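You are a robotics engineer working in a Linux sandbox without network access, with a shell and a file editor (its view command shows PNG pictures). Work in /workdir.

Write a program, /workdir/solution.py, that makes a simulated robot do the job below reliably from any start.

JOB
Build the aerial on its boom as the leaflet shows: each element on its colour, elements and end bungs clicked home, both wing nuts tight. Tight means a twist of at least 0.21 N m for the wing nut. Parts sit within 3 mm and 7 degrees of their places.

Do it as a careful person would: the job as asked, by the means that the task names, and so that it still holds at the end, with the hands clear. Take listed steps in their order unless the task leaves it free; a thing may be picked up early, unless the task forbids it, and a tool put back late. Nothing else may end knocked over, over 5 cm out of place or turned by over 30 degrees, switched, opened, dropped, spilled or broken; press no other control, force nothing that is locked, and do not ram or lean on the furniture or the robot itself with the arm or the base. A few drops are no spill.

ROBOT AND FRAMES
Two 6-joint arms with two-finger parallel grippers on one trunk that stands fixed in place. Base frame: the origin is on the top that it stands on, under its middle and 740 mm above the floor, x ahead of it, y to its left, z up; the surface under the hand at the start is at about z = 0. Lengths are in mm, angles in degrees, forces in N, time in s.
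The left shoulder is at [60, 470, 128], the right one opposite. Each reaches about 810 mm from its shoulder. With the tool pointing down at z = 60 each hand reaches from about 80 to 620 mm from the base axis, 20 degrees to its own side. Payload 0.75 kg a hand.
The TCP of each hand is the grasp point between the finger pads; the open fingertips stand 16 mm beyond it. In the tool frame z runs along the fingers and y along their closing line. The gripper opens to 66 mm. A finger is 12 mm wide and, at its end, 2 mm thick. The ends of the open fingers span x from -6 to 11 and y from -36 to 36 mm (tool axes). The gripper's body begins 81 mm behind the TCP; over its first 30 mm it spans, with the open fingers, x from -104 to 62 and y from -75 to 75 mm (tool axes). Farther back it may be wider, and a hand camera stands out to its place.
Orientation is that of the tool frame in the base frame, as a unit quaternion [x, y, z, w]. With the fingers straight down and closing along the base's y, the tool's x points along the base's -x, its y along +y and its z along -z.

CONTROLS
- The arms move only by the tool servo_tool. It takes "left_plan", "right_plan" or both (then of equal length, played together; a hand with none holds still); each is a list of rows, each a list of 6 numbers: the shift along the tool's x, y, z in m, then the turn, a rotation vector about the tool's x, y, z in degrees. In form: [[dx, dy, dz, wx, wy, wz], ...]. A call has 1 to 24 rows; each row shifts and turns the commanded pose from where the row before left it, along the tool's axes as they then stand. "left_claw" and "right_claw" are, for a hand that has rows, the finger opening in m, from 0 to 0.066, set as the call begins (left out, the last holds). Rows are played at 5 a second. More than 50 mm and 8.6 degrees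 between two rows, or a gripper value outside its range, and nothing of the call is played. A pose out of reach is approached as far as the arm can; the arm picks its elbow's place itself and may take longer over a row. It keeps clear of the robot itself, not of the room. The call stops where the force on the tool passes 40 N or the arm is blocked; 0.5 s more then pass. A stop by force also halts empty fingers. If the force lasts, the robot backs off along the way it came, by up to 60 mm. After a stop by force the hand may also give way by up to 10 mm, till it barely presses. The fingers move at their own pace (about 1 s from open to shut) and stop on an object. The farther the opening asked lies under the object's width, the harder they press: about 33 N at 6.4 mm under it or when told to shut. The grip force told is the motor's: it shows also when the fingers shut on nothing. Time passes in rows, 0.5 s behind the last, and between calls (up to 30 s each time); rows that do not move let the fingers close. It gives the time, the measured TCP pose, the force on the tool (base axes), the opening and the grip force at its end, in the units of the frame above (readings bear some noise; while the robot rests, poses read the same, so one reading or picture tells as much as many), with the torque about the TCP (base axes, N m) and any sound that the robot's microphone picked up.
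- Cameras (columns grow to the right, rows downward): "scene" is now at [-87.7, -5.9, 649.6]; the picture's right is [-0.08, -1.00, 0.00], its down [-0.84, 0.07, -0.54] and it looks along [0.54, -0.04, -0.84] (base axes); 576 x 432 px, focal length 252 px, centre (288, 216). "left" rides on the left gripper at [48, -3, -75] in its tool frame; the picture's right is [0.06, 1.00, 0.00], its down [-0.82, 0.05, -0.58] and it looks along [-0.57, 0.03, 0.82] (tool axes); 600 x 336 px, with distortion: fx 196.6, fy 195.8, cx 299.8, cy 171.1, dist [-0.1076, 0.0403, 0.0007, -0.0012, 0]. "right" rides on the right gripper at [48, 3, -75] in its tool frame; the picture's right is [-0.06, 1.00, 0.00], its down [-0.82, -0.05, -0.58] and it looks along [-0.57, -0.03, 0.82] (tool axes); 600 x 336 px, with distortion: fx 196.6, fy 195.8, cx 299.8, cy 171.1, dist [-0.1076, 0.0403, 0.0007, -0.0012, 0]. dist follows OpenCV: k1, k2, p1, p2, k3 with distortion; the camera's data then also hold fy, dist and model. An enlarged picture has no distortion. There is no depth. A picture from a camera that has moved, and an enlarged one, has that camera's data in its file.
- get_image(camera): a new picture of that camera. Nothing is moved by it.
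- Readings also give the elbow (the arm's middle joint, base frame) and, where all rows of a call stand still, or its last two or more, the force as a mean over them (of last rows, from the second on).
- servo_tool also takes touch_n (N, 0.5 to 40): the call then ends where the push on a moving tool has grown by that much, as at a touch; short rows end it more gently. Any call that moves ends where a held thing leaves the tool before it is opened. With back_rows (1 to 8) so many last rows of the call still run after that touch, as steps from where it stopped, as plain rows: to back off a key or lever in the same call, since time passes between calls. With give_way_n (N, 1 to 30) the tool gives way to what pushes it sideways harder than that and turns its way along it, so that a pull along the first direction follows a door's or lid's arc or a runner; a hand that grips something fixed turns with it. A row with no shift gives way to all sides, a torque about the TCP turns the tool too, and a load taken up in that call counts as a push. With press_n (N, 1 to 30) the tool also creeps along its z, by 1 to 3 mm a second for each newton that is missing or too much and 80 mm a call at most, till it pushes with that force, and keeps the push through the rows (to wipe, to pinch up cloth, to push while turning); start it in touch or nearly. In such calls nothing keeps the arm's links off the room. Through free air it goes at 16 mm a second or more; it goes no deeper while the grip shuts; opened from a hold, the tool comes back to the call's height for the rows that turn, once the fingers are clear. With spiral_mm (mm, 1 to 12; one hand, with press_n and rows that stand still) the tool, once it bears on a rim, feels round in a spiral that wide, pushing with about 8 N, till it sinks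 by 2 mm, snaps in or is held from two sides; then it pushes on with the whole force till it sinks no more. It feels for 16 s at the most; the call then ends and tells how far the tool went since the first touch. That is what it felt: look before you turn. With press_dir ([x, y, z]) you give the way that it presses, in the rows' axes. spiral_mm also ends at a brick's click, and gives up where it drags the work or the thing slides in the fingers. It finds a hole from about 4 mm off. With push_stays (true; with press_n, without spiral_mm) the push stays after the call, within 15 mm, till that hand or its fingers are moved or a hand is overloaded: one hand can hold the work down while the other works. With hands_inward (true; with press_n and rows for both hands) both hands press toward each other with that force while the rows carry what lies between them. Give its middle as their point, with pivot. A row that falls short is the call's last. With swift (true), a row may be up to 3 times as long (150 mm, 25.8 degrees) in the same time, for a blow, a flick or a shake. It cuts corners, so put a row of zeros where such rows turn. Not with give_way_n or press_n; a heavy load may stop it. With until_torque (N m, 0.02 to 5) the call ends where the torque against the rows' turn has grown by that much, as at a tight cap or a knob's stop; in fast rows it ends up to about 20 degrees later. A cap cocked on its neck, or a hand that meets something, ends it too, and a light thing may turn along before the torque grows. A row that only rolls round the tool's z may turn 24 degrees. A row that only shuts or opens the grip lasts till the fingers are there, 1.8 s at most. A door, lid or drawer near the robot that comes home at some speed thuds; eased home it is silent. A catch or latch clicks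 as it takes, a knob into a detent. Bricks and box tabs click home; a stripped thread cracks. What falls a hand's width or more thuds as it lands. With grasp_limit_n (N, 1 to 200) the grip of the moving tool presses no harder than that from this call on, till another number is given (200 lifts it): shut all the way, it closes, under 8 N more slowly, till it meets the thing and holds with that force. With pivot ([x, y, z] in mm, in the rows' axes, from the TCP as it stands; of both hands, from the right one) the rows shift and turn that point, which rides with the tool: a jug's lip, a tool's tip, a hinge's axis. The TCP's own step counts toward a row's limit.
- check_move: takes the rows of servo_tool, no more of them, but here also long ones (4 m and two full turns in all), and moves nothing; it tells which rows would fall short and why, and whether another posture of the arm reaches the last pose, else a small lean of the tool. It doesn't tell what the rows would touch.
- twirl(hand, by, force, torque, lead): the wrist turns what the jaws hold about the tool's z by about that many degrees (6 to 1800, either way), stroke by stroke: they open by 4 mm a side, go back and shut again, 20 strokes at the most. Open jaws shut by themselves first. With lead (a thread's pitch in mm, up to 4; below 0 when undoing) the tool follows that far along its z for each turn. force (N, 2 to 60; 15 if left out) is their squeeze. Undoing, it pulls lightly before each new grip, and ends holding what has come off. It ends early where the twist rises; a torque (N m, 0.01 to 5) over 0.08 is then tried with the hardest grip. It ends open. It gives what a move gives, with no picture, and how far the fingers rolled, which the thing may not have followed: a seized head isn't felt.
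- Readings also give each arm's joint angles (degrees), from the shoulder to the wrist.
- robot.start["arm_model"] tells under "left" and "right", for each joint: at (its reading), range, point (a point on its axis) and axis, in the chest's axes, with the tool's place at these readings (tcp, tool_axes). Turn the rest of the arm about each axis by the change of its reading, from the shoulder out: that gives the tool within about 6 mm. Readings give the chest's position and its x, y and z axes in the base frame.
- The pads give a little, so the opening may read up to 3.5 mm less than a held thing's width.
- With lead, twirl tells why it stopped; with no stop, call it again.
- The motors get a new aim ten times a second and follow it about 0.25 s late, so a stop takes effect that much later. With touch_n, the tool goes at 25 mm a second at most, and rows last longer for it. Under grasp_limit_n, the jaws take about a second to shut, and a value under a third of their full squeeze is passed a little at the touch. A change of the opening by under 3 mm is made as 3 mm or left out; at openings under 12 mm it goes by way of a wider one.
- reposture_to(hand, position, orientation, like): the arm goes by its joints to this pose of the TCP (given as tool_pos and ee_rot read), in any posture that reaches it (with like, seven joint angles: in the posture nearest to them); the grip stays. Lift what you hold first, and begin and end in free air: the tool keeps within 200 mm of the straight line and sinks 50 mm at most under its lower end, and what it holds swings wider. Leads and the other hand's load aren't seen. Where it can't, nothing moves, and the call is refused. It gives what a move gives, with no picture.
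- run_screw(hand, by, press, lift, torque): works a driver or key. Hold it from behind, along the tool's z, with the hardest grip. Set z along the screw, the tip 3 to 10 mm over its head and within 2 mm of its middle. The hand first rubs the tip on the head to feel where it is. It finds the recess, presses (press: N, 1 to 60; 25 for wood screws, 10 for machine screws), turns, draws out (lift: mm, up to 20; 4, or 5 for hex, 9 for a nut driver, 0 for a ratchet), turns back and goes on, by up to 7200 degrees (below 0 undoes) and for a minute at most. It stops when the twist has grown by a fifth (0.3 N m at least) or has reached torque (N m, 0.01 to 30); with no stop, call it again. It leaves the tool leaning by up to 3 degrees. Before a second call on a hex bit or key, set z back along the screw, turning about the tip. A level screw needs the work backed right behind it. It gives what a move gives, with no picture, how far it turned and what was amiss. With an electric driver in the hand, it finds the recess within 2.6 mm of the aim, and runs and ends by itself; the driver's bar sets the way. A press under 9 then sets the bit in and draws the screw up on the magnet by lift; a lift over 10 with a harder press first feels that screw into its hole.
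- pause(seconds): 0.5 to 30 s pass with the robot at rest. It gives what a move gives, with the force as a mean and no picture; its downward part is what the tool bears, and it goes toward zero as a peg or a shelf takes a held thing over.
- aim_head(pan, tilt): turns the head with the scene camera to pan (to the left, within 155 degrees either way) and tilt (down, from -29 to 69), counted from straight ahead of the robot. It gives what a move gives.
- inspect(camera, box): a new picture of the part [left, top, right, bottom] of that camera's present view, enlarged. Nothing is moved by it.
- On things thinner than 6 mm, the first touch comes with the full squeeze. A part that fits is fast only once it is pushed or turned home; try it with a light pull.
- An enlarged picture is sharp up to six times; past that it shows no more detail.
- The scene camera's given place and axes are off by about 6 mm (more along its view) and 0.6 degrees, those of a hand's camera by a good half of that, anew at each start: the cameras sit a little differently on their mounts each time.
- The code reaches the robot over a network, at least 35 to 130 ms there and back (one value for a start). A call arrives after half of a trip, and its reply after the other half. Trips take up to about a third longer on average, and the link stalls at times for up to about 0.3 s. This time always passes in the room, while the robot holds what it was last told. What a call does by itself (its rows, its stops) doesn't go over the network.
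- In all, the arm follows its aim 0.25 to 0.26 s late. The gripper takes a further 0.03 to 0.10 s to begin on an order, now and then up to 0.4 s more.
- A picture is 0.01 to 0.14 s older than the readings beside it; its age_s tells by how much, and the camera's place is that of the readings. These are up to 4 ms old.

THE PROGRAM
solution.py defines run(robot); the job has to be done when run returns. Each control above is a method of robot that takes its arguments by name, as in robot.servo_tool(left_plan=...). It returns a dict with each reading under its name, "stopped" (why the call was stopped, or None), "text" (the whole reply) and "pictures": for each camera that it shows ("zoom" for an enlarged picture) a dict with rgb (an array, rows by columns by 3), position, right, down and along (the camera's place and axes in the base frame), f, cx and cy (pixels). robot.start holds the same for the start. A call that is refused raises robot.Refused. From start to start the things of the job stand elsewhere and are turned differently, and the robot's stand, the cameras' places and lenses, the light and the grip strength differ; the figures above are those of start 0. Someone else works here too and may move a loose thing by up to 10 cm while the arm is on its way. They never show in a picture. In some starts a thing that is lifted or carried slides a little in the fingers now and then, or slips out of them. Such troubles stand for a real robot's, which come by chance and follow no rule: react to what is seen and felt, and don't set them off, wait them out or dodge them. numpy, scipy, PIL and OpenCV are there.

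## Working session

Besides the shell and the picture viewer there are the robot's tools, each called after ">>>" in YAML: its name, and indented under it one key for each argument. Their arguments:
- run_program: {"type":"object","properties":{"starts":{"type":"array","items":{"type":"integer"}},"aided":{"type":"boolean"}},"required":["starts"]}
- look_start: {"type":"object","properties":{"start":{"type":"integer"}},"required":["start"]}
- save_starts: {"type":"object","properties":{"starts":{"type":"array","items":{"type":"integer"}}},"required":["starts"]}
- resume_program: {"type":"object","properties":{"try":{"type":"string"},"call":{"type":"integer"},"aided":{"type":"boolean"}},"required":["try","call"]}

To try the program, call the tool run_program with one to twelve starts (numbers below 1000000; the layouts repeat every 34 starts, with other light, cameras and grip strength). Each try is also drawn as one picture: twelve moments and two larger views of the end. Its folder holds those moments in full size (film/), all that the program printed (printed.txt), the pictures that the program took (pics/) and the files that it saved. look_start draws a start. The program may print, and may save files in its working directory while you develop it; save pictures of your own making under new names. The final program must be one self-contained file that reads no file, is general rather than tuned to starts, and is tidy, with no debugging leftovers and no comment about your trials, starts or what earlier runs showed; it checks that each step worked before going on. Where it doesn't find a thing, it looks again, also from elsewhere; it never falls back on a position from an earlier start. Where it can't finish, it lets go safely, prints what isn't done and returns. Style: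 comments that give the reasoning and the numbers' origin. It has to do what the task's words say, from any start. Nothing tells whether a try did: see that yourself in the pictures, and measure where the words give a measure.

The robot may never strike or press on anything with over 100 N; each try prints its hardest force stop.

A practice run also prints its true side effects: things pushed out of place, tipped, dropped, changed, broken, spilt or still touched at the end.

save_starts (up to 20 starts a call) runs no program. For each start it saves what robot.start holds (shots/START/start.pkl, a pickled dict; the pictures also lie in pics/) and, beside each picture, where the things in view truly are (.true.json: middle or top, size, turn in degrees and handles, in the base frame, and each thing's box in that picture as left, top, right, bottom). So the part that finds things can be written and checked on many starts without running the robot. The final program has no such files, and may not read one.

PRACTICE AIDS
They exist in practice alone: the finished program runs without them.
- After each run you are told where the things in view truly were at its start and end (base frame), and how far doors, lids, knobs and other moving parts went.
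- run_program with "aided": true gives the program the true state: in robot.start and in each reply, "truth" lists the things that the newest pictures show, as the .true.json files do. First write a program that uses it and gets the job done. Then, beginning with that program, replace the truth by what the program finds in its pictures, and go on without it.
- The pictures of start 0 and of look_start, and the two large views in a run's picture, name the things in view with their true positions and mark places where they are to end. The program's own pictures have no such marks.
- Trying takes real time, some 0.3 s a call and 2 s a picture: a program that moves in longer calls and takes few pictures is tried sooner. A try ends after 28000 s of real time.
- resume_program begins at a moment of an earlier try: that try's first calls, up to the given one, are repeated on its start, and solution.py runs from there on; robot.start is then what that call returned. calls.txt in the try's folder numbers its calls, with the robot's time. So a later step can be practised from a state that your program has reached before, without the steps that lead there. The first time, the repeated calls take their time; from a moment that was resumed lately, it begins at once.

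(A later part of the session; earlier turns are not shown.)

View /tmp/b.png

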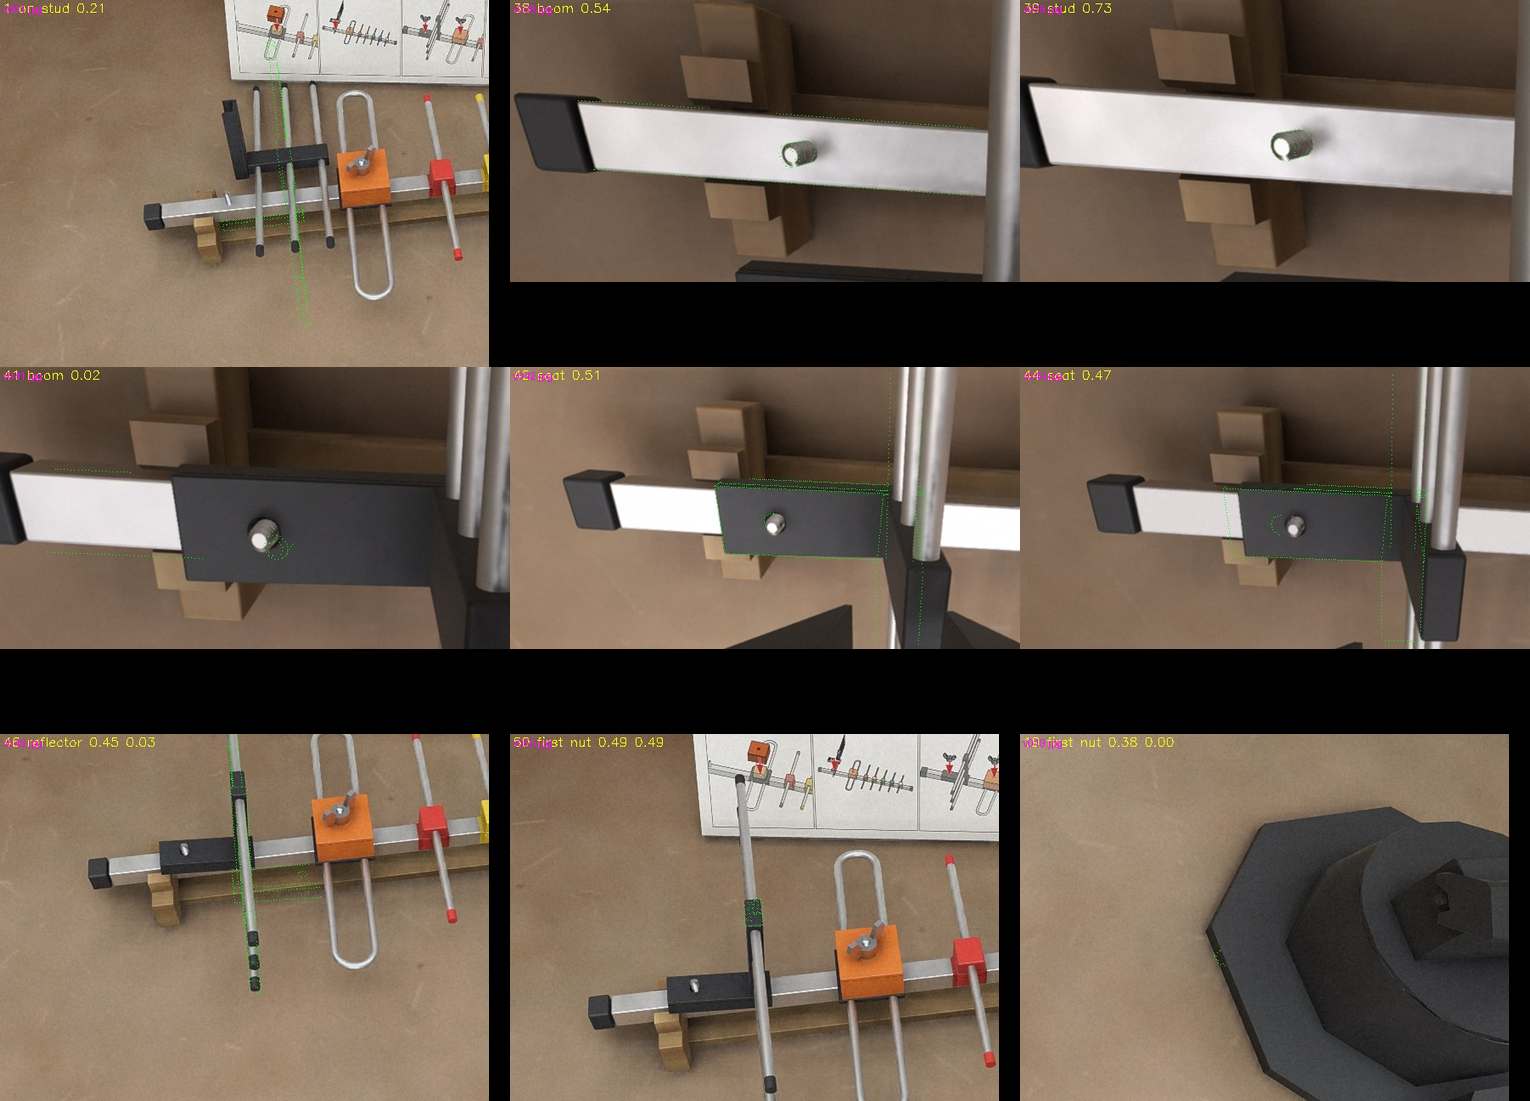

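```bash
cd /workdir; wc -l src/*.py
```

```text
    10 src/00_head.py
    54 src/10_frames.py
   119 src/20_shape.py
   287 src/30_parts.py
   245 src/40_view.py
   254 src/50_arm.py
   225 src/60_plan.py
   210 src/65_survey.py
   290 src/70_bench.py
   301 src/80_fit.py
   126 src/85_nuts.py
   287 src/90_job.py
  2408 total
```

```bash
cd /workdir; cat src/90_job.py src/85_nuts.py
```

```text
# ---------------------------------------------------------------------------------------------
# The job: look, choose the next move, make it, and look again
# ---------------------------------------------------------------------------------------------

HEAD_AIMS = ((-8, 58), (15, 52), (-30, 52))     # the first takes in all that the arms reach
ELBOW_ROOM = Kind(Shape([(rod((0, 0, 0), (0, 0, 30), 60), "")]), spacing=8.0)


class Builder(Screwer):

    # --- finding things ---

    def find_bench(self):
        for arm in self.arms:
            self.park(arm)
        leaflet = self.things["leaflet"]
        for aim in HEAD_AIMS:
            self.head.aim(*aim)
            views = [self.head.picture_of(patch) for patch in PATCHES]
            self.boom.pose = self.cradle.pose = find_boom(self.head, views, self.stand)
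            leaflet.pose = find_leaflet(self.head, leaflet)
            if self.boom.pose is not None and leaflet.pose is not None:
                break
        else:
            raise Trouble("the boom and the leaflet are not to be found")
        self.seek(self.head, views)
        for arm in self.arms:
            self.calibrate(arm)
        if self.missing():
            self.look_round()

    def missing(self):
        return [part for part in self.parts if part.pose is None]

    def seek(self, camera, views):
        search(camera, views, self.missing(), self.things.values())

    def is_gone(self, part, views):
        """A part on the table is known by its colour, one on a stud by its edges."""
        blockers = [(thing.shape, thing.pose, 2.0) for thing in self.things.values()
                    if thing is not part and thing.pose is not None] + [(ROBOT_FEET, np.eye(4), 0.0)]
        if part in self.on_top(part.home.tip):
            corners = box(*zip(part.shape.low - 15, part.shape.high + 15))
            view = self.head.picture_of(carry(part.pose, corners))
            view.blockers = blockers
            fit = locate([view], part.shape, [part.pose], 8, (3, 3, 3, 1, 1, 2))
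            debug_view(view, [(part.shape, fit.pose)], 'on stud %.2f' % fit.support); print('  on stud', part.name, round(fit.support, 2), gap(part.pose, fit.pose)) #DBG
            return fit.support < CHANCE
        if part.seat is not None:
            return False
        views = [copy.copy(view) for view in views]
        for view in views:
            view.blockers = blockers
        share = painted_share(views, part, part.pose)
        return share is not None and share < 0.3

    def survey(self):
        """Anything loose may have been moved meanwhile: what is gone is searched for."""
        for arm in self.arms:
            self.park(arm)
        views = [self.head.picture_of(patch) for patch in PATCHES]
        for view in views:
            view.masks = paint_masks(view)
        lost = set(self.missing())
        for part in self.parts:
            if part.pose is not None and self.is_gone(part, views):
                print('  gone', part.name) #DBG
                part.lose()
        self.seek(self.head, views)
        if set(self.missing()) - lost:
            self.look_round()

    def look_round(self):
        """The hands look where the scene camera can't: behind the boom and the robot's feet."""
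        behind = self.boom.pose[0, 3] - 10
        for x, y, yaw in ((behind, 110, 0), (260, 470, 180), (behind, 400, 0), (130, 130, 0)):
            for arm in self.arms[::-1]:
                tool = shift(x, y * arm.sign, 200) @ turn(z=yaw) @ DOWN
                tool = next((tool @ turn(z=roll) for roll in (0, 20, -20)
                             if leeway(arm.joints_for(tool @ turn(z=roll))) > 0), None)
                if not self.missing() or tool is None:
                    continue
                self.call_on(arm)
                path = self.way_to(arm, tool)
                if path is not None:
                    arm.run_path(path, opening=66)
                    view = arm.picture([110, 0, 490, 213])
                    self.hide_behind(view, arm, *self.things.values())
                    self.seek(arm, [view])

    def look_closely(self, part):
        """The scene camera may be wrong by some mm, or about the way a small part lies."""
        height = max(110, carry(part.pose, part.shape.corners)[:, 2].max() + 45)
        tools = [shift(*part.middle[:2], height) @ turn(z=yaw) @ DOWN @ turn(y=lean)
                 for lean in (0, 25) for yaw in range(0, 360, 45)]
        for arm, tool in sorted(itertools.product(self.arms, tools),
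                                key=lambda pair: -min(leeway(pair[0].joints_for(pair[1])), 10)):
            if self.way_to(arm, tool) is not None:
                self.call_on(arm)
                self.travel(arm, tool, opening=66)
                if not self.spot(arm, part, 18):
                    part.lose(mirage=True)
                return

    def find(self, part):
        """Looks again, then from elsewhere, and at last also where it seemed to be in vain."""
        self.survey()
        if part.pose is None:
            self.look_round()
        if part.pose is None:
            part.mirages = []
            self.survey()
        if part.pose is not None and part.fallen:
            self.look_closely(part)
        if part.pose is None:
            raise Trouble("the %s is not to be found" % part.name)

    # --- choosing a move ---

    def built(self, parts):
        """Stand-ins for these parts as they will be once they are mounted."""
        ghosts = [Thing(part.name, part.kind) for part in parts if part.seat is None]
        for ghost in ghosts:
            ghost.seat = self.things[ghost.name].home.seats[0]
            ghost.pose = self.boom.pose @ ghost.seat
        return ghosts

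    def trapped(self, part):
        """Whether the parts that come before this one would keep the hands from it."""
        ghosts = self.built(self.parts[:self.parts.index(part)])
        if Obstacles(ghosts).tree.query(part.middle)[0] > part.shape.radius + 120:
            return False
        fixed = [thing for thing in self.things.values() if thing.seat is not None or not thing.home]
        route = Route(self.arms, part, Obstacles(fixed + ghosts), 6)
        return not any(route.liftable(*taking) for taking in route.takings()
                       if route.grips[taking[0]][1].use != "drag")

    def move_of(self, part, making_way_for=None, without=()):
        """The next move of a part toward its seat, or aside if it is making way for another."""
        things = [thing for thing in self.things.values() if thing is not part and thing not in without]
        later, among = None, things
        if making_way_for is not None:
            ghosts = self.built(self.parts[:self.parts.index(part)])
            among = [thing for thing in things if thing.seat is not None or not thing.home]
            later = Obstacles(things + ghosts + self.elbow_room(making_way_for))
        for margin in (5, 2):
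            move = Route(self.arms, part, Obstacles(things), margin, later).next_move(
                self.boom.pose @ part.home.seats[0],
                lambda arm, grip: self.seat_for(arm, part, grip, among) is not None)
            if move is not None:
                return move
        return None

    @staticmethod
    def elbow_room(part):
        """A stand-in for the space that a hand needs round a part."""
        room = Thing("room", ELBOW_ROOM)
        room.pose = shift(*part.middle[:2])
        return [room]

    def next_move(self, part, making_way_for=None, waiting=()):
        """Gives a part and its move: this part, or else the loose one that is in its way."""
        move = self.move_of(part, making_way_for)
        if move is not None:
            return part, move
        places = np.array([part.middle, carry(self.boom.pose @ part.home.seats[0], part.shape.middle)])
        others = [other for other in self.parts if other.seat is None and other.pose is not None
                  and other is not part]
        room = {other: other.shape.distance(carry(inv(other.pose), places)).min() for other in others}
        others = sorted((other for other in others if room[other] < part.shape.radius + 150), key=room.get)
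        for count, other in enumerate(others):
            if other not in waiting and self.move_of(part, making_way_for, others[:count + 1]):
                return self.next_move(other, part, (*waiting, part))
        raise Trouble("no hand can get at the %s" % part.name)

    def choose(self, part):
        """Parts that would be trapped are put aside first, while they can still be reached."""
        if part.home.tip is not None:
            for other in self.parts[self.parts.index(part) + 1:]:
                if other.pose is not None and self.trapped(other):
                    try:
                        return self.next_move(other, other)
                    except Trouble:
                        pass                # there may be room for it when more is mounted
        try:
            return self.next_move(part)
        except Trouble:
            for other in self.parts:
                other.tries.clear()
            self.look_closely(part)
            raise

    # --- making it ---

    def recover(self):
        """Draws the hands back from whatever they were at, and puts down what they hold."""
        ease(*self.arms)
        for arm in self.arms:
            arm.note(self.robot.pause(seconds=0.5))
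            arm.relieve()
            if arm.held is not None and arm.empty:
                arm.held.pose = arm.pose @ arm.grip
                arm.held.lose()
                arm.held = None
            if arm.held is not None:
                self.lift_off(arm)
            elif arm.pose[2, 3] < 130:
                arm.open_to(arm.opening + 8)
                arm.move(arm.pose @ shift(z=-30), 8.0)
        for arm in self.arms:
            part = arm.held
            if part is not None:
                self.check_grip(arm)
                part.pose = arm.pose @ arm.grip
                place = Route(self.arms, part, self.obstacles(), 2).place_for_held(arm)
                if place is None:
                    raise Trouble("there is no room to put the %s down" % part.name)
                self.put_down(arm, place)

    def undone(self):
        return [part for part in self.parts if not part.done]

    def advance(self, part):
        """Makes the next move toward fitting a part, unless an earlier one has come off."""
        if part.seat is None:
            self.find(part)
            if part is not self.undone()[0]:
                return
            moved, move = self.choose(part)
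            print('MOVE', self.robot.n, moved.name, move.arm.side, [h is move.hold for h in moved.kind.holds].index(True), move.hold.use, moved.middle.round(), 'mount' if move.put is None else move.put[:2, 3].round()) #DBG
            self.take(move, moved)
            if move.put is not None:
                if move.arm.held is not None:
                    self.put_down(move.arm, move.put)
                return
            self.mount(move.arm)
        if "nut" in part.name:
            self.tighten(part)
        part.done = True

    def build(self):
        """Each part may take 30 moves, and 9 of them may go wrong. A ValueError is a pose that
        has no solution."""
        moves, troubles, upset = collections.Counter(), collections.Counter(), False
        while self.undone():
            part = self.undone()[0]
            moves[part] += 1
            if moves[part] > 30 or troubles[part] > 9:
                raise Trouble("the %s can't be fitted" % part.name)
            if troubles[part] > DEBUG_TROUBLES: raise Trouble('debug limit') #DBG
            try:
                if upset:
                    self.recover()
                upset = False
                save_state(self, self.robot) #DBG
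                self.advance(part)
            except (Trouble, self.robot.Refused, ValueError) as trouble:
                print("Trying again:", trouble)
                if not isinstance(trouble, Trouble): __import__('traceback').print_exc(file=__import__('sys').stdout) #DBG
                troubles[part] += 1
                upset = True

    def finish(self):
        """Leaves the hands empty and clear."""
        for step in (self.recover, *(functools.partial(self.park, arm) for arm in self.arms)):
            try:
                step()
            except (Trouble, self.robot.Refused, ValueError) as trouble:
                print("While clearing away:", trouble)


def run(robot):
    robot = Spy(robot) #DBG
    builder = load_state(robot, RESUME) if RESUME else Builder(robot) #DBG
    #REAL builder = Builder(robot)
    try:
        if not RESUME: builder.find_bench() #DBG
        #REAL builder.find_bench()
        builder.build()
    except (Trouble, robot.Refused, ValueError) as trouble:
        print("Stopped:", trouble)
    builder.finish()
    save_state(builder, robot) #DBG
    left = [part.name for part in builder.undone()]
    print("Not done: " + ", ".join(left) if left else "The aerial is built.")


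# ---------------------------------------------------------------------------------------------
# Wing nuts: the fingertips, one each side of the boss, push the wings round like a fork
# ---------------------------------------------------------------------------------------------

FORK = 19.0             # the opening: 2.7 mm clear of the boss on each side
STROKE = 160.0          # the wrist rolls from this far one way to as far the other
# The twist grows by 0.009 N m a degree once the nut is down. The reading holds 0.03 N m of the
# wrist's friction and 0.04 of noise, so twice the 0.21 that is asked leaves no doubt.
SNUG, TIGHT = 0.12, 0.42


class Fork:
    """A hand that rolls about the axis of its last joint, round a nut on its stud. The other
    joints stay at rest meanwhile, so their friction holds the hand in place.

    Beside the reflector's upright there is no room for that unless the hand leans away."""

    def __init__(self, arm, nut, lean):
        self.arm, self.nut, self.axis = arm, nut, turn(*lean) @ DOWN
        # The lowest corner of a fingertip, 13.6 mm out, stays 2.5 mm over the nut's foot.
        self.depth = 11 - 2.5 - 13.6 * np.sin(np.radians(np.linalg.norm(lean))) - FINGERTIPS[2]
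        self.axis = self.axis @ turn(z=-arm.joints_for(self.pose(0))[5])

    def pose(self, roll, back=0.0):
        """`roll` is the wrist's angle. The hand's axis crosses the nut's at the wings' middle."""
        return (shift(*carry(self.nut.pose, 11 * Z)) @ self.axis @ turn(z=roll)
                @ shift(z=self.depth - back) @ nudge(np.eye(4), self.arm.errors[12:]))

    def fits(self, obstacles):
        return all(obstacles.arm_clear(self.arm, self.pose(roll, back), FORK + 5, 2)
                   for roll in np.linspace(-STROKE, STROKE, 17) for back in (0, 25))

    def entry(self):
        """The first roll at which the fingers come down between the wings."""
        wings = (inv(self.pose(0)) @ self.nut.pose)[:2, 0]
        return (np.degrees(np.arctan2(wings[1], wings[0])) + STROKE) % 180 - STROKE

    def roll_to(self, end, step, **options):
        """Gives why it was stopped, if it was."""
        angle = end - self.arm.joints[5]
        count = int(abs(angle) / step) + 1
        stopped = self.arm.play([STILL[:5] + [float(angle / count)]] * count + [STILL], **options)
        if stopped and "force" in stopped:
            raise Trouble(stopped)
        return stopped or ""

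    def twist(self):
        reply = self.arm.note(self.arm.robot.pause(seconds=0.5))
        return abs(self.arm.pose[:3, 2] @ reply[self.arm.side + "_torque"])

    def squeeze_tight(self):
        """A loose fork rides up over the wings at 0.3 N m; shut on the boss it does not. The
        middle of the fingers goes on the nut's axis now, so that both wings bear alike."""
        arm = self.arm
        arm.open_to(0)
        while arm.joints[5] < STROKE:
            before = arm.joints[5]
            arm.move(self.pose(before + 6) @ shift(-FINGERTIPS[0]), 2.0)
            print('   twist', arm.joints[5].round(), round(self.twist(), 2), arm.opening, arm.force, gap(self.pose(arm.joints[5]) @ shift(-2.3), arm.pose)) #DBG
            if self.twist() > TIGHT and self.twist() > TIGHT - 0.03:
                return True
            if arm.joints[5] < before + 1:
                break
        return False

    def withdraw(self):
        """Comes off the wings first, lest they lift the boom by their friction."""
        self.roll_to(self.arm.joints[5] - 20, 10.0)
        self.arm.move(self.pose(self.arm.joints[5], 25), 8.0)


class Screwer(Fitter):

    def fork_for(self, nut):
        """The most upright fork that has room, by the nearer arm if it can."""
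        obstacles = self.obstacles(nut, self.boom, above=nut.pose[2, 3] + 4)
        arms = sorted(self.arms, key=lambda arm: apart(arm.shoulder, nut.pose)[0])
        for lean, arm, bearing in itertools.product((0, 12, 16, 20, 25), arms, (0, 30, -30, 180)):
            about = (self.boom.pose @ turn(z=bearing))[:3, 1]
            fork = Fork(arm, nut, -lean * about)
            if np.isfinite(fork.axis).all() and fork.fits(obstacles):
                print('  fork', arm.side, lean, bearing) #DBG
                return fork
        raise Trouble("no hand has room to turn the %s" % nut.name)

    def see_nut(self, arm, nut):
        """A nut on its stud shows how its wings stand, and where the boom has slid to."""
        for _ in range(2):
            view = arm.picture_of(carry(nut.pose, box(56, 56, (-5, 25))))
            self.hide_behind(view, arm, nut, self.boom)
            fit = locate([view], nut.shape, [nut.pose @ turn(z=yaw) for yaw in range(0, 180, 12)], 8,
                         (3, 3, 2, 0.5, 0.5, 8), keep=6)
            debug_view(view, [(nut.shape, fit.pose)], 'nut %.2f' % fit.support); print('  nut %.2f' % fit.support, carry(inv(self.boom.pose), fit.pose[:3, 3]), 'yaw %.0f' % np.degrees(np.arctan2(fit.pose[1, 0], fit.pose[0, 0]))) #DBG
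            if fit.support > SEEN:
                self.slide_boom((inv(self.boom.pose) @ fit.pose)[0, 3] - nut.seat[0, 3])
                nut.pose = fit.pose
                return
            arm.move(arm.pose @ shift(z=-20), 8.0)
        nut.lose()
        raise Trouble("the %s is not on its stud" % nut.name)

    def tighten(self, nut):
        """Half a turn a stroke; a nut has about six turns to go."""
        fork = self.fork_for(nut)
        arm = fork.arm
        self.call_on(arm)
        self.travel(arm, fork.pose(0, 45), opening=FORK + 4)
        arm.move(fork.pose(0, 25), 8.0)
        for _ in range(26):
            self.see_nut(arm, nut)
            entry = fork.entry()
            fork.roll_to(entry, 23.0, opening=FORK)
            for back in (18, 0):
                arm.move(fork.pose(entry, back), 6.0)
                arm.settle(fork.pose(entry, back), 1.0, 1.2 + back / 10)
            snug = "torque" in fork.roll_to(STROKE, 8.0, until_torque=SNUG)
            print('  stroke', round(entry), arm.joints[5].round(), snug, gap(fork.pose(arm.joints[5]), arm.pose)) #DBG
            tight = snug and fork.squeeze_tight()
            if snug:
                arm.open_to(FORK + 4)
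            fork.withdraw()
            if tight:
                return self.see_nut(arm, nut)
        raise Trouble("the %s does not come tight" % nut.name)
```

```bash
cd /workdir; cat src/80_fit.py
```

```text
# ---------------------------------------------------------------------------------------------
# Fitting the parts to the boom, which lies loose in its cradle and slides along it at 1 N
# ---------------------------------------------------------------------------------------------

# Places tried for a hole that has 0.8 mm of play on its stud, in three rounds.
PECKS = [[0 * Z, *ring(0 * Z, UP, 1.2, 6)], [0 * Z, *ring(0 * Z, UP, 1.6, 8)], ring(0 * Z, UP, 2.6, 12)]
PUSHES = (4, 10, 15, 20, 24, 27, 30)        # N; push fits go home at 5 to about 25


class Fitter(Bench):

    def slide_boom(self, way):
        self.boom.pose = self.boom.pose @ shift(x=way)
        for part in self.parts:
            if part.seat is not None:
                part.pose = self.boom.pose @ part.seat

    def see_boom(self, arm, point, reach=8, needed=True):
        """The boom's pose as this hand sees it round a point of it, true to 0.3 mm there.

        The mounted parts hide much of it, so they help to find it; but as some of them have
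        play, the last fit is of the boom alone."""
        guess = self.boom.pose
        view = arm.picture_of(carry(guess, point + box(70 + 2 * reach, 50, (-20, 10))))
        near = [part for part in self.parts
                if part.seat is not None and abs(part.seat[0, 3] - point[0]) < 120]

        def fit_from(shape, start, deviations, reaches):
            lever = leverage(guess[:3, :3] @ (shape.middle - point))
            spread = lever @ local_spread(guess, deviations) @ lever.T
            return refine([view], shape, start, start, spread, reaches)

        self.hide_behind(view, arm, self.boom, *near)
        aerial = joined([(self.boom.shape, np.eye(4))] + [(part.shape, part.seat) for part in near])
        fit = best(fit_from(aerial, guess @ shift(x, y), (3, 3, 1, .5, .4, .5), (12, 6, 3))
                   for x in range(-reach, reach + 1, 2) for y in (-1.5, 1.5))
        print('  aerial', round(fit.support, 2), carry(inv(guess) @ fit.pose, point) - point, gap(guess, fit.pose)[3:]) #DBG
        if fit.support < CHANCE:
            if needed:
                raise Trouble("the boom can't be made out")
            return guess
        view.blockers += [(part.shape, fit.pose @ part.seat, 0.5) for part in near]
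        fit = fit_from(self.boom.shape, fit.pose, (.7, .7, .5, .3, .3, .3), (4, 3))
        debug_view(view, [(self.boom.shape, fit.pose)], 'boom %.2f' % fit.support); print('  boom', round(fit.support, 2), carry(inv(guess) @ fit.pose, point) - point, gap(guess, fit.pose)[3:]) #DBG
        self.slide_boom((carry(inv(guess) @ fit.pose, point) - point)[0])
        return fit.pose

    def see_stud(self, arm, tip, rough):
        """The boom's pose as the tip of a stud alone gives it, true to 0.2 mm: the holes round it
        have play. Its height stays as calibrated, since that is what the camera tells worst."""
        stud = Shape([stud_solid(tip[0], tip[2])])
        guess = shift(*(carry(rough, tip) - carry(self.boom.pose, tip))[:2]) @ self.boom.pose
        view = arm.picture_of(carry(guess, tip + box(24, 24, (-10, 0))))
        self.hide_behind(view, arm, self.boom)
        fit = locate([view], stud, [guess], 8, (2, 2, .01, .01, .01, .01), keep=3, restarts=0)
        debug_view(view, [(stud, fit.pose)], 'stud %.2f' % fit.support); print('  stud', round(fit.support, 2), gap(guess, fit.pose)[:3]) #DBG
        if fit.support < CHANCE:
            raise Trouble("the stud can't be made out")
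        self.slide_boom((inv(self.boom.pose) @ fit.pose)[0, 3])
        return fit.pose

    def see_seated(self, arm, part, place):
        view = arm.picture_of(carry(place, box(80, 80, (-5, 25))))
        self.hide_behind(view, arm, part)
        fit = locate([view], part.shape, [place], 8, (3, 3, 3, 2, 2, 4))
        debug_view(view, [(part.shape, fit.pose)], 'seat %.2f' % fit.support); print('  seat', part.name, round(fit.support, 2), gap(place, fit.pose)) #DBG
        return fit

    def stations(self, part, seat, grip):
        """The tool's poses on the last of the way to a seat. A peg or stud is sighted from 32 mm
        to one side, where the part does not hide it and the camera looks nearly straight down."""
        tool = self.boom.pose @ seat @ inv(grip)
        if part.home.tip is None:
            inward = self.boom.pose[:3, :3] @ seat[:3, 2]
            return [shift(*-22 * inward + 6 * Z) @ tool, tool]
        over = raised(tool, part.home.tip + 9 - seat[2, 3])
        return [shift(*tool[:3, :2] @ (-32, 8) * (1, 1, 0)) @ over, over, tool]

    def seat_for(self, arm, part, grip, things):
        """The seat that this arm reaches most easily with this grip among `things`, or None."""
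        things = [thing for thing in things if thing not in (part, self.boom, self.cradle)]
        tall = Obstacles(things, above=62)      # the fingers work over all that is lower
        loose = Obstacles([thing for thing in things if thing.seat is None])
        width, easiest, most = abs(carry(grip, part.shape.solids[0])[:, 1]).max() * 2, None, 3
        for seat in part.home.seats:
            tools = self.stations(part, seat, grip)
            ease = min(leeway(arm.joints_for(np.array(tools))).min(), 30)
            if ease > most and tools[0][2, 2] < -0.85 and all(
                    tall.arm_clear(arm, tool, width + 10, 4) and loose.clear(part.shape, tool @ grip, 6)
                    for tool in tools):
                easiest, most = seat, ease
        if easiest is not None and part.home.tip is None:
            return easiest if self.boom_hold(self.other(arm), easiest[0, 3], things) else None
        return easiest

    def sight(self, arm, seat):
        """Carries the held part over its peg or stud; gives the seat's pose in the base frame."""
        tip = np.array([seat[0, 3], 0, arm.held.home.tip])
        boom = self.see_boom(arm, tip, needed=not arm.held.on_stud)
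        if arm.held.on_stud:
            boom = self.see_stud(arm, tip, boom)
        for under in self.on_top(tip[2]):
            # The bare boom bears out up to 0.4 of such a part's edges, the part itself over 0.55.
            if self.see_seated(arm, under, boom @ under.seat).support < 0.46:
                raise Trouble("the %s is no longer on its stud" % under.name)
        arm.move(raised(boom @ seat, tip[2] + 9 - seat[2, 3]) @ inv(arm.grip), 8.0)
        return boom @ seat

    def approach(self, arm):
        """Brings the held part to the first station of a seat, and gives that seat. If the part
        has swung in the fingers on the way, the seat and the station are chosen anew."""
        part = arm.held
        for _ in range(3):
            seat = self.seat_for(arm, part, arm.grip, self.things.values())
            if seat is None:
                break
            station = self.stations(part, seat, arm.grip)[0]
            distance, angle = apart(arm.pose, station)
            if distance < 45 and angle < 25:
                arm.move(station, 8.0)
            else:
                self.travel(arm, station)
            if not self.check_grip(arm):
                break
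            if apart(station, self.stations(part, seat, arm.grip)[0])[1] < 6:
                return seat
        raise Trouble("the %s can't be mounted as it is held" % part.name)

    @staticmethod
    def short_of(arm, place):
        """How far the held part still has to go down."""
        return (arm.pose @ arm.grip)[2, 3] - place[2, 3]

    def clip_on(self, arm, seat, _):
        """An element's legs meet the boom 9 mm over its seat and its peg 4 mm over it. If it
        stays that high, more force would only drive it up between the fingers."""
        if carry(seat @ inv(arm.grip), FINGERTIPS)[2] < BOOM_TOP + 1:
            raise Trouble("the %s sits too deep in the fingers" % arm.held.name)
        place = self.sight(arm, seat)
        tool = place @ inv(arm.grip)
        arm.move(raised(tool, 12), 4.0)
        arm.settle(raised(tool, 12), 0.5, 1.2)
        arm.move(tool, 2.0)
        for force in PUSHES:
            high = self.short_of(arm, place) > (7 if force < 20 else 3.5)
            if arm.clicked or arm.reply["stopped"] or force > 4 and high:
                break
            arm.push(tool, -force * Z)
            print('  push', force, gap(tool, arm.pose), arm.force, arm.clicked) #DBG
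        ease(arm)
        arm.relieve()
        return arm.clicked

    def peck(self, arm, place, entry, offsets):
        """Lowers the held part from just over its stud's tip, which it meets `entry` above its
        place, till it has gone 4 mm past that. Gives the place at which it did, or None."""
        for tried in (shift(*offset) @ place for offset in offsets):
            tool = tried @ inv(arm.grip)
            arm.move(raised(tool, entry + 3), 4.0)
            arm.settle(raised(tool, entry + 3), 0.45, 1.2)
            arm.move(raised(tool, entry - 7), 2.0)
            print('  peck', (tried - place)[:2, 3], gap(tool, arm.pose), 'past entry', round(entry - gap(tool, arm.pose)[2], 1), arm.force) #DBG
            if self.short_of(arm, place) > entry - 4 and arm.force[2] < 10:
                arm.push(raised(tool, entry - 7), -3 * Z)       # only the joints may have stuck
                ease(arm)
                print('   push', gap(tool, arm.pose), arm.force) #DBG
            if self.short_of(arm, place) < entry - 4:
                return tried
            arm.relieve()
        return None

    def slip_on(self, arm, seat, attempt):
        """Lowers a part over a stud, and presses it down with 4 N."""
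        entry = arm.held.home.tip - arm.held.home.roof - seat[2, 3]
        place = self.peck(arm, self.sight(arm, seat), entry, PECKS[attempt])
        grip = arm.grip
        if place is None or not self.check_grip(arm):
            return False
        # The hand also sinks where the part has only slid or tipped in the fingers.
        if apart(grip, arm.grip)[0] > 3 or grip[:3, 2] @ arm.grip[:3, 2] < np.cos(np.radians(10)):
            return False
        # From here the stud guides the part, so the hand goes straight down from where it is.
        tool = place @ inv(grip)
        while self.short_of(arm, place) > 4 and arm.force[2] < 15:
            arm.move(raised(tool, max(0, self.short_of(arm, place) - 14)), 3.0)
            print('  down', gap(tool, arm.pose), arm.force) #DBG
        arm.relieve()
        arm.push(tool, -4 * Z)
        print('  push', gap(tool, arm.pose), arm.force) #DBG
        down = self.short_of(arm, place) < 3
        ease(arm)
        return down

    def boom_hold(self, arm, busy, things):
        """A hold on the boom from above, well away from the other hand's work at x = `busy`."""
        obstacles = Obstacles([thing for thing in things if thing not in (self.boom, self.cradle)])
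        choice = [hold for x in (120, 150, 95, 30, 0, 180, -30)
                  for hold in holds((-np.sign(busy) * x, 0, 33), Y, -Z, 15, leans=(15, -15))]
        for hold in sorted(choice, key=lambda hold: hold.use == "free"):
            tool = self.boom.pose @ hold.tool
            if leeway(arm.joints_for(tool)) > 8 and obstacles.can_take(arm, tool, hold, 6):
                return hold
        return None

    def hold_boom(self, arm, busy):
        hold = self.boom_hold(arm, busy, [thing for thing in self.things.values()
                                          if thing is not self.other(arm).held])
        if hold is None:
            raise Trouble("the %s hand can't get at the boom" % arm.side)
        self.travel(arm, self.boom.pose @ hold.tool @ shift(z=-30), opening=15 + PLAY)
        tool = self.see_boom(arm, carry(hold.tool, FINGERTIPS) + 12 * Z) @ hold.tool
        arm.move(tool, 8.0)
        arm.settle(tool, 0.5, 1.5)
        arm.open_to(0)
        if not 10 < arm.opening < 18:
            raise Trouble("the %s hand missed the boom" % arm.side)

    def plug_in(self, arm, seat, _):
        """The helper holds the boom against the push. The spigot is 10 mm long."""
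        helper, inward = self.other(arm), self.boom.pose[:3, :3] @ seat[:3, 2]
        end = np.array([np.sign(seat[0, 3]) * BOOM_END, 0, BOOM_AXIS])
        self.hold_boom(helper, end[0])
        arm.note(helper.reply)
        for back in (20, 13):
            tool = self.see_boom(arm, end, 8 if back > 15 else 0) @ seat @ inv(arm.grip)
            arm.move(shift(*-back * inward) @ tool, 4.0)
            arm.settle(shift(*-back * inward) @ tool, 0.5, 0.6)
        arm.move(shift(*-5 * inward) @ tool, 1.5)
        print('  in', gap(tool, arm.pose)) #DBG
        helper.note(arm.reply)
        brace = helper.pose
        for force in PUSHES:
            entered = (gap(arm.pose, tool) + gap(brace, helper.pose))[:3] @ inward < 8.5
            if arm.clicked or arm.reply["stopped"] or force > 15 and not entered:
                break
            strain({arm: arm.aim_for(tool, force * inward),
                    helper: helper.aim_for(brace, -force * inward - 2 * Z)})
            print('  push', force, gap(tool, arm.pose), gap(brace, helper.pose), arm.force, helper.force, arm.clicked) #DBG
        ease(arm, helper)
        arm.relieve()
        helper.note(arm.reply)
        self.slide_boom(gap(brace, helper.pose)[:3] @ self.boom.pose[:3, 0])
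        if not arm.clicked:
            arm.move(shift(*-20 * inward) @ tool, 4.0)
        helper.open_to(15 + PLAY)
        helper.move(helper.pose @ shift(z=-LOOK_BACK), 10.0)
        arm.note(helper.reply)
        return arm.clicked

    def mount(self, arm):
        part = arm.held
        fitting = (self.slip_on if part.on_stud else
                   self.plug_in if part.home.tip is None else self.clip_on)
        arm.clicked = False
        for attempt in range(len(PECKS)):
            seat = self.approach(arm)
            if fitting(arm, seat, attempt):
                self.let_go(arm, 30)
                return self.check_seat(arm, part, seat)
            self.lift_off(arm)
        raise Trouble("the %s does not go home" % part.name)

    def lift_off(self, arm):
        """Draws the held part straight up off any peg or stud."""
        arm.relieve()
        part, pose = arm.held, inv(self.boom.pose) @ arm.pose @ arm.grip
        if part.home.tip is not None and abs(pose[1, 3]) < 30 and pose[2, 3] < part.home.tip + 5:
            arm.move(raised(arm.pose, part.home.tip + 10 - pose[2, 3]), 4.0)

    def check_seat(self, arm, part, seat):
        """Sees the part and the boom from the same place, so that the arm's errors drop out.

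        What has clicked is home, and a wing nut sits askew till it is turned. Depth is what the
        camera tells worst, and no part can sit too low, so only a part that sits high is off."""
        part.seat = seat
        self.slide_boom(0)
        point = np.array([np.clip(seat[0, 3], -BOOM_END, BOOM_END), 0, BOOM_TOP])
        for _ in range(2):
            place = self.see_boom(arm, point, 4, needed=False) @ seat
            if arm.clicked or "nut" in part.name:
                return
            fit = self.see_seated(arm, part, place)
            miss = gap(place, fit.pose)
            if (fit.support > SEEN and np.hypot(*miss[:2]) < 3 and -8 < miss[2] < 3
                    and np.linalg.norm(miss[3:]) < 7):
                return
            arm.move(arm.pose @ shift(z=-30), 10.0)
        part.lose()
        if fit.support > SEEN:
            self.take_back(arm, part, fit.pose)
        raise Trouble("the %s is not in its place" % part.name)

    def take_back(self, arm, part, pose):
        """Takes a part again, in the grip that has just let it go."""
        tool = pose @ inv(arm.grip)
        arm.move(tool, 6.0)
        arm.settle(tool, 0.8, 1.0)
        arm.open_to(0)
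        arm.held, part.pose = part, pose
```

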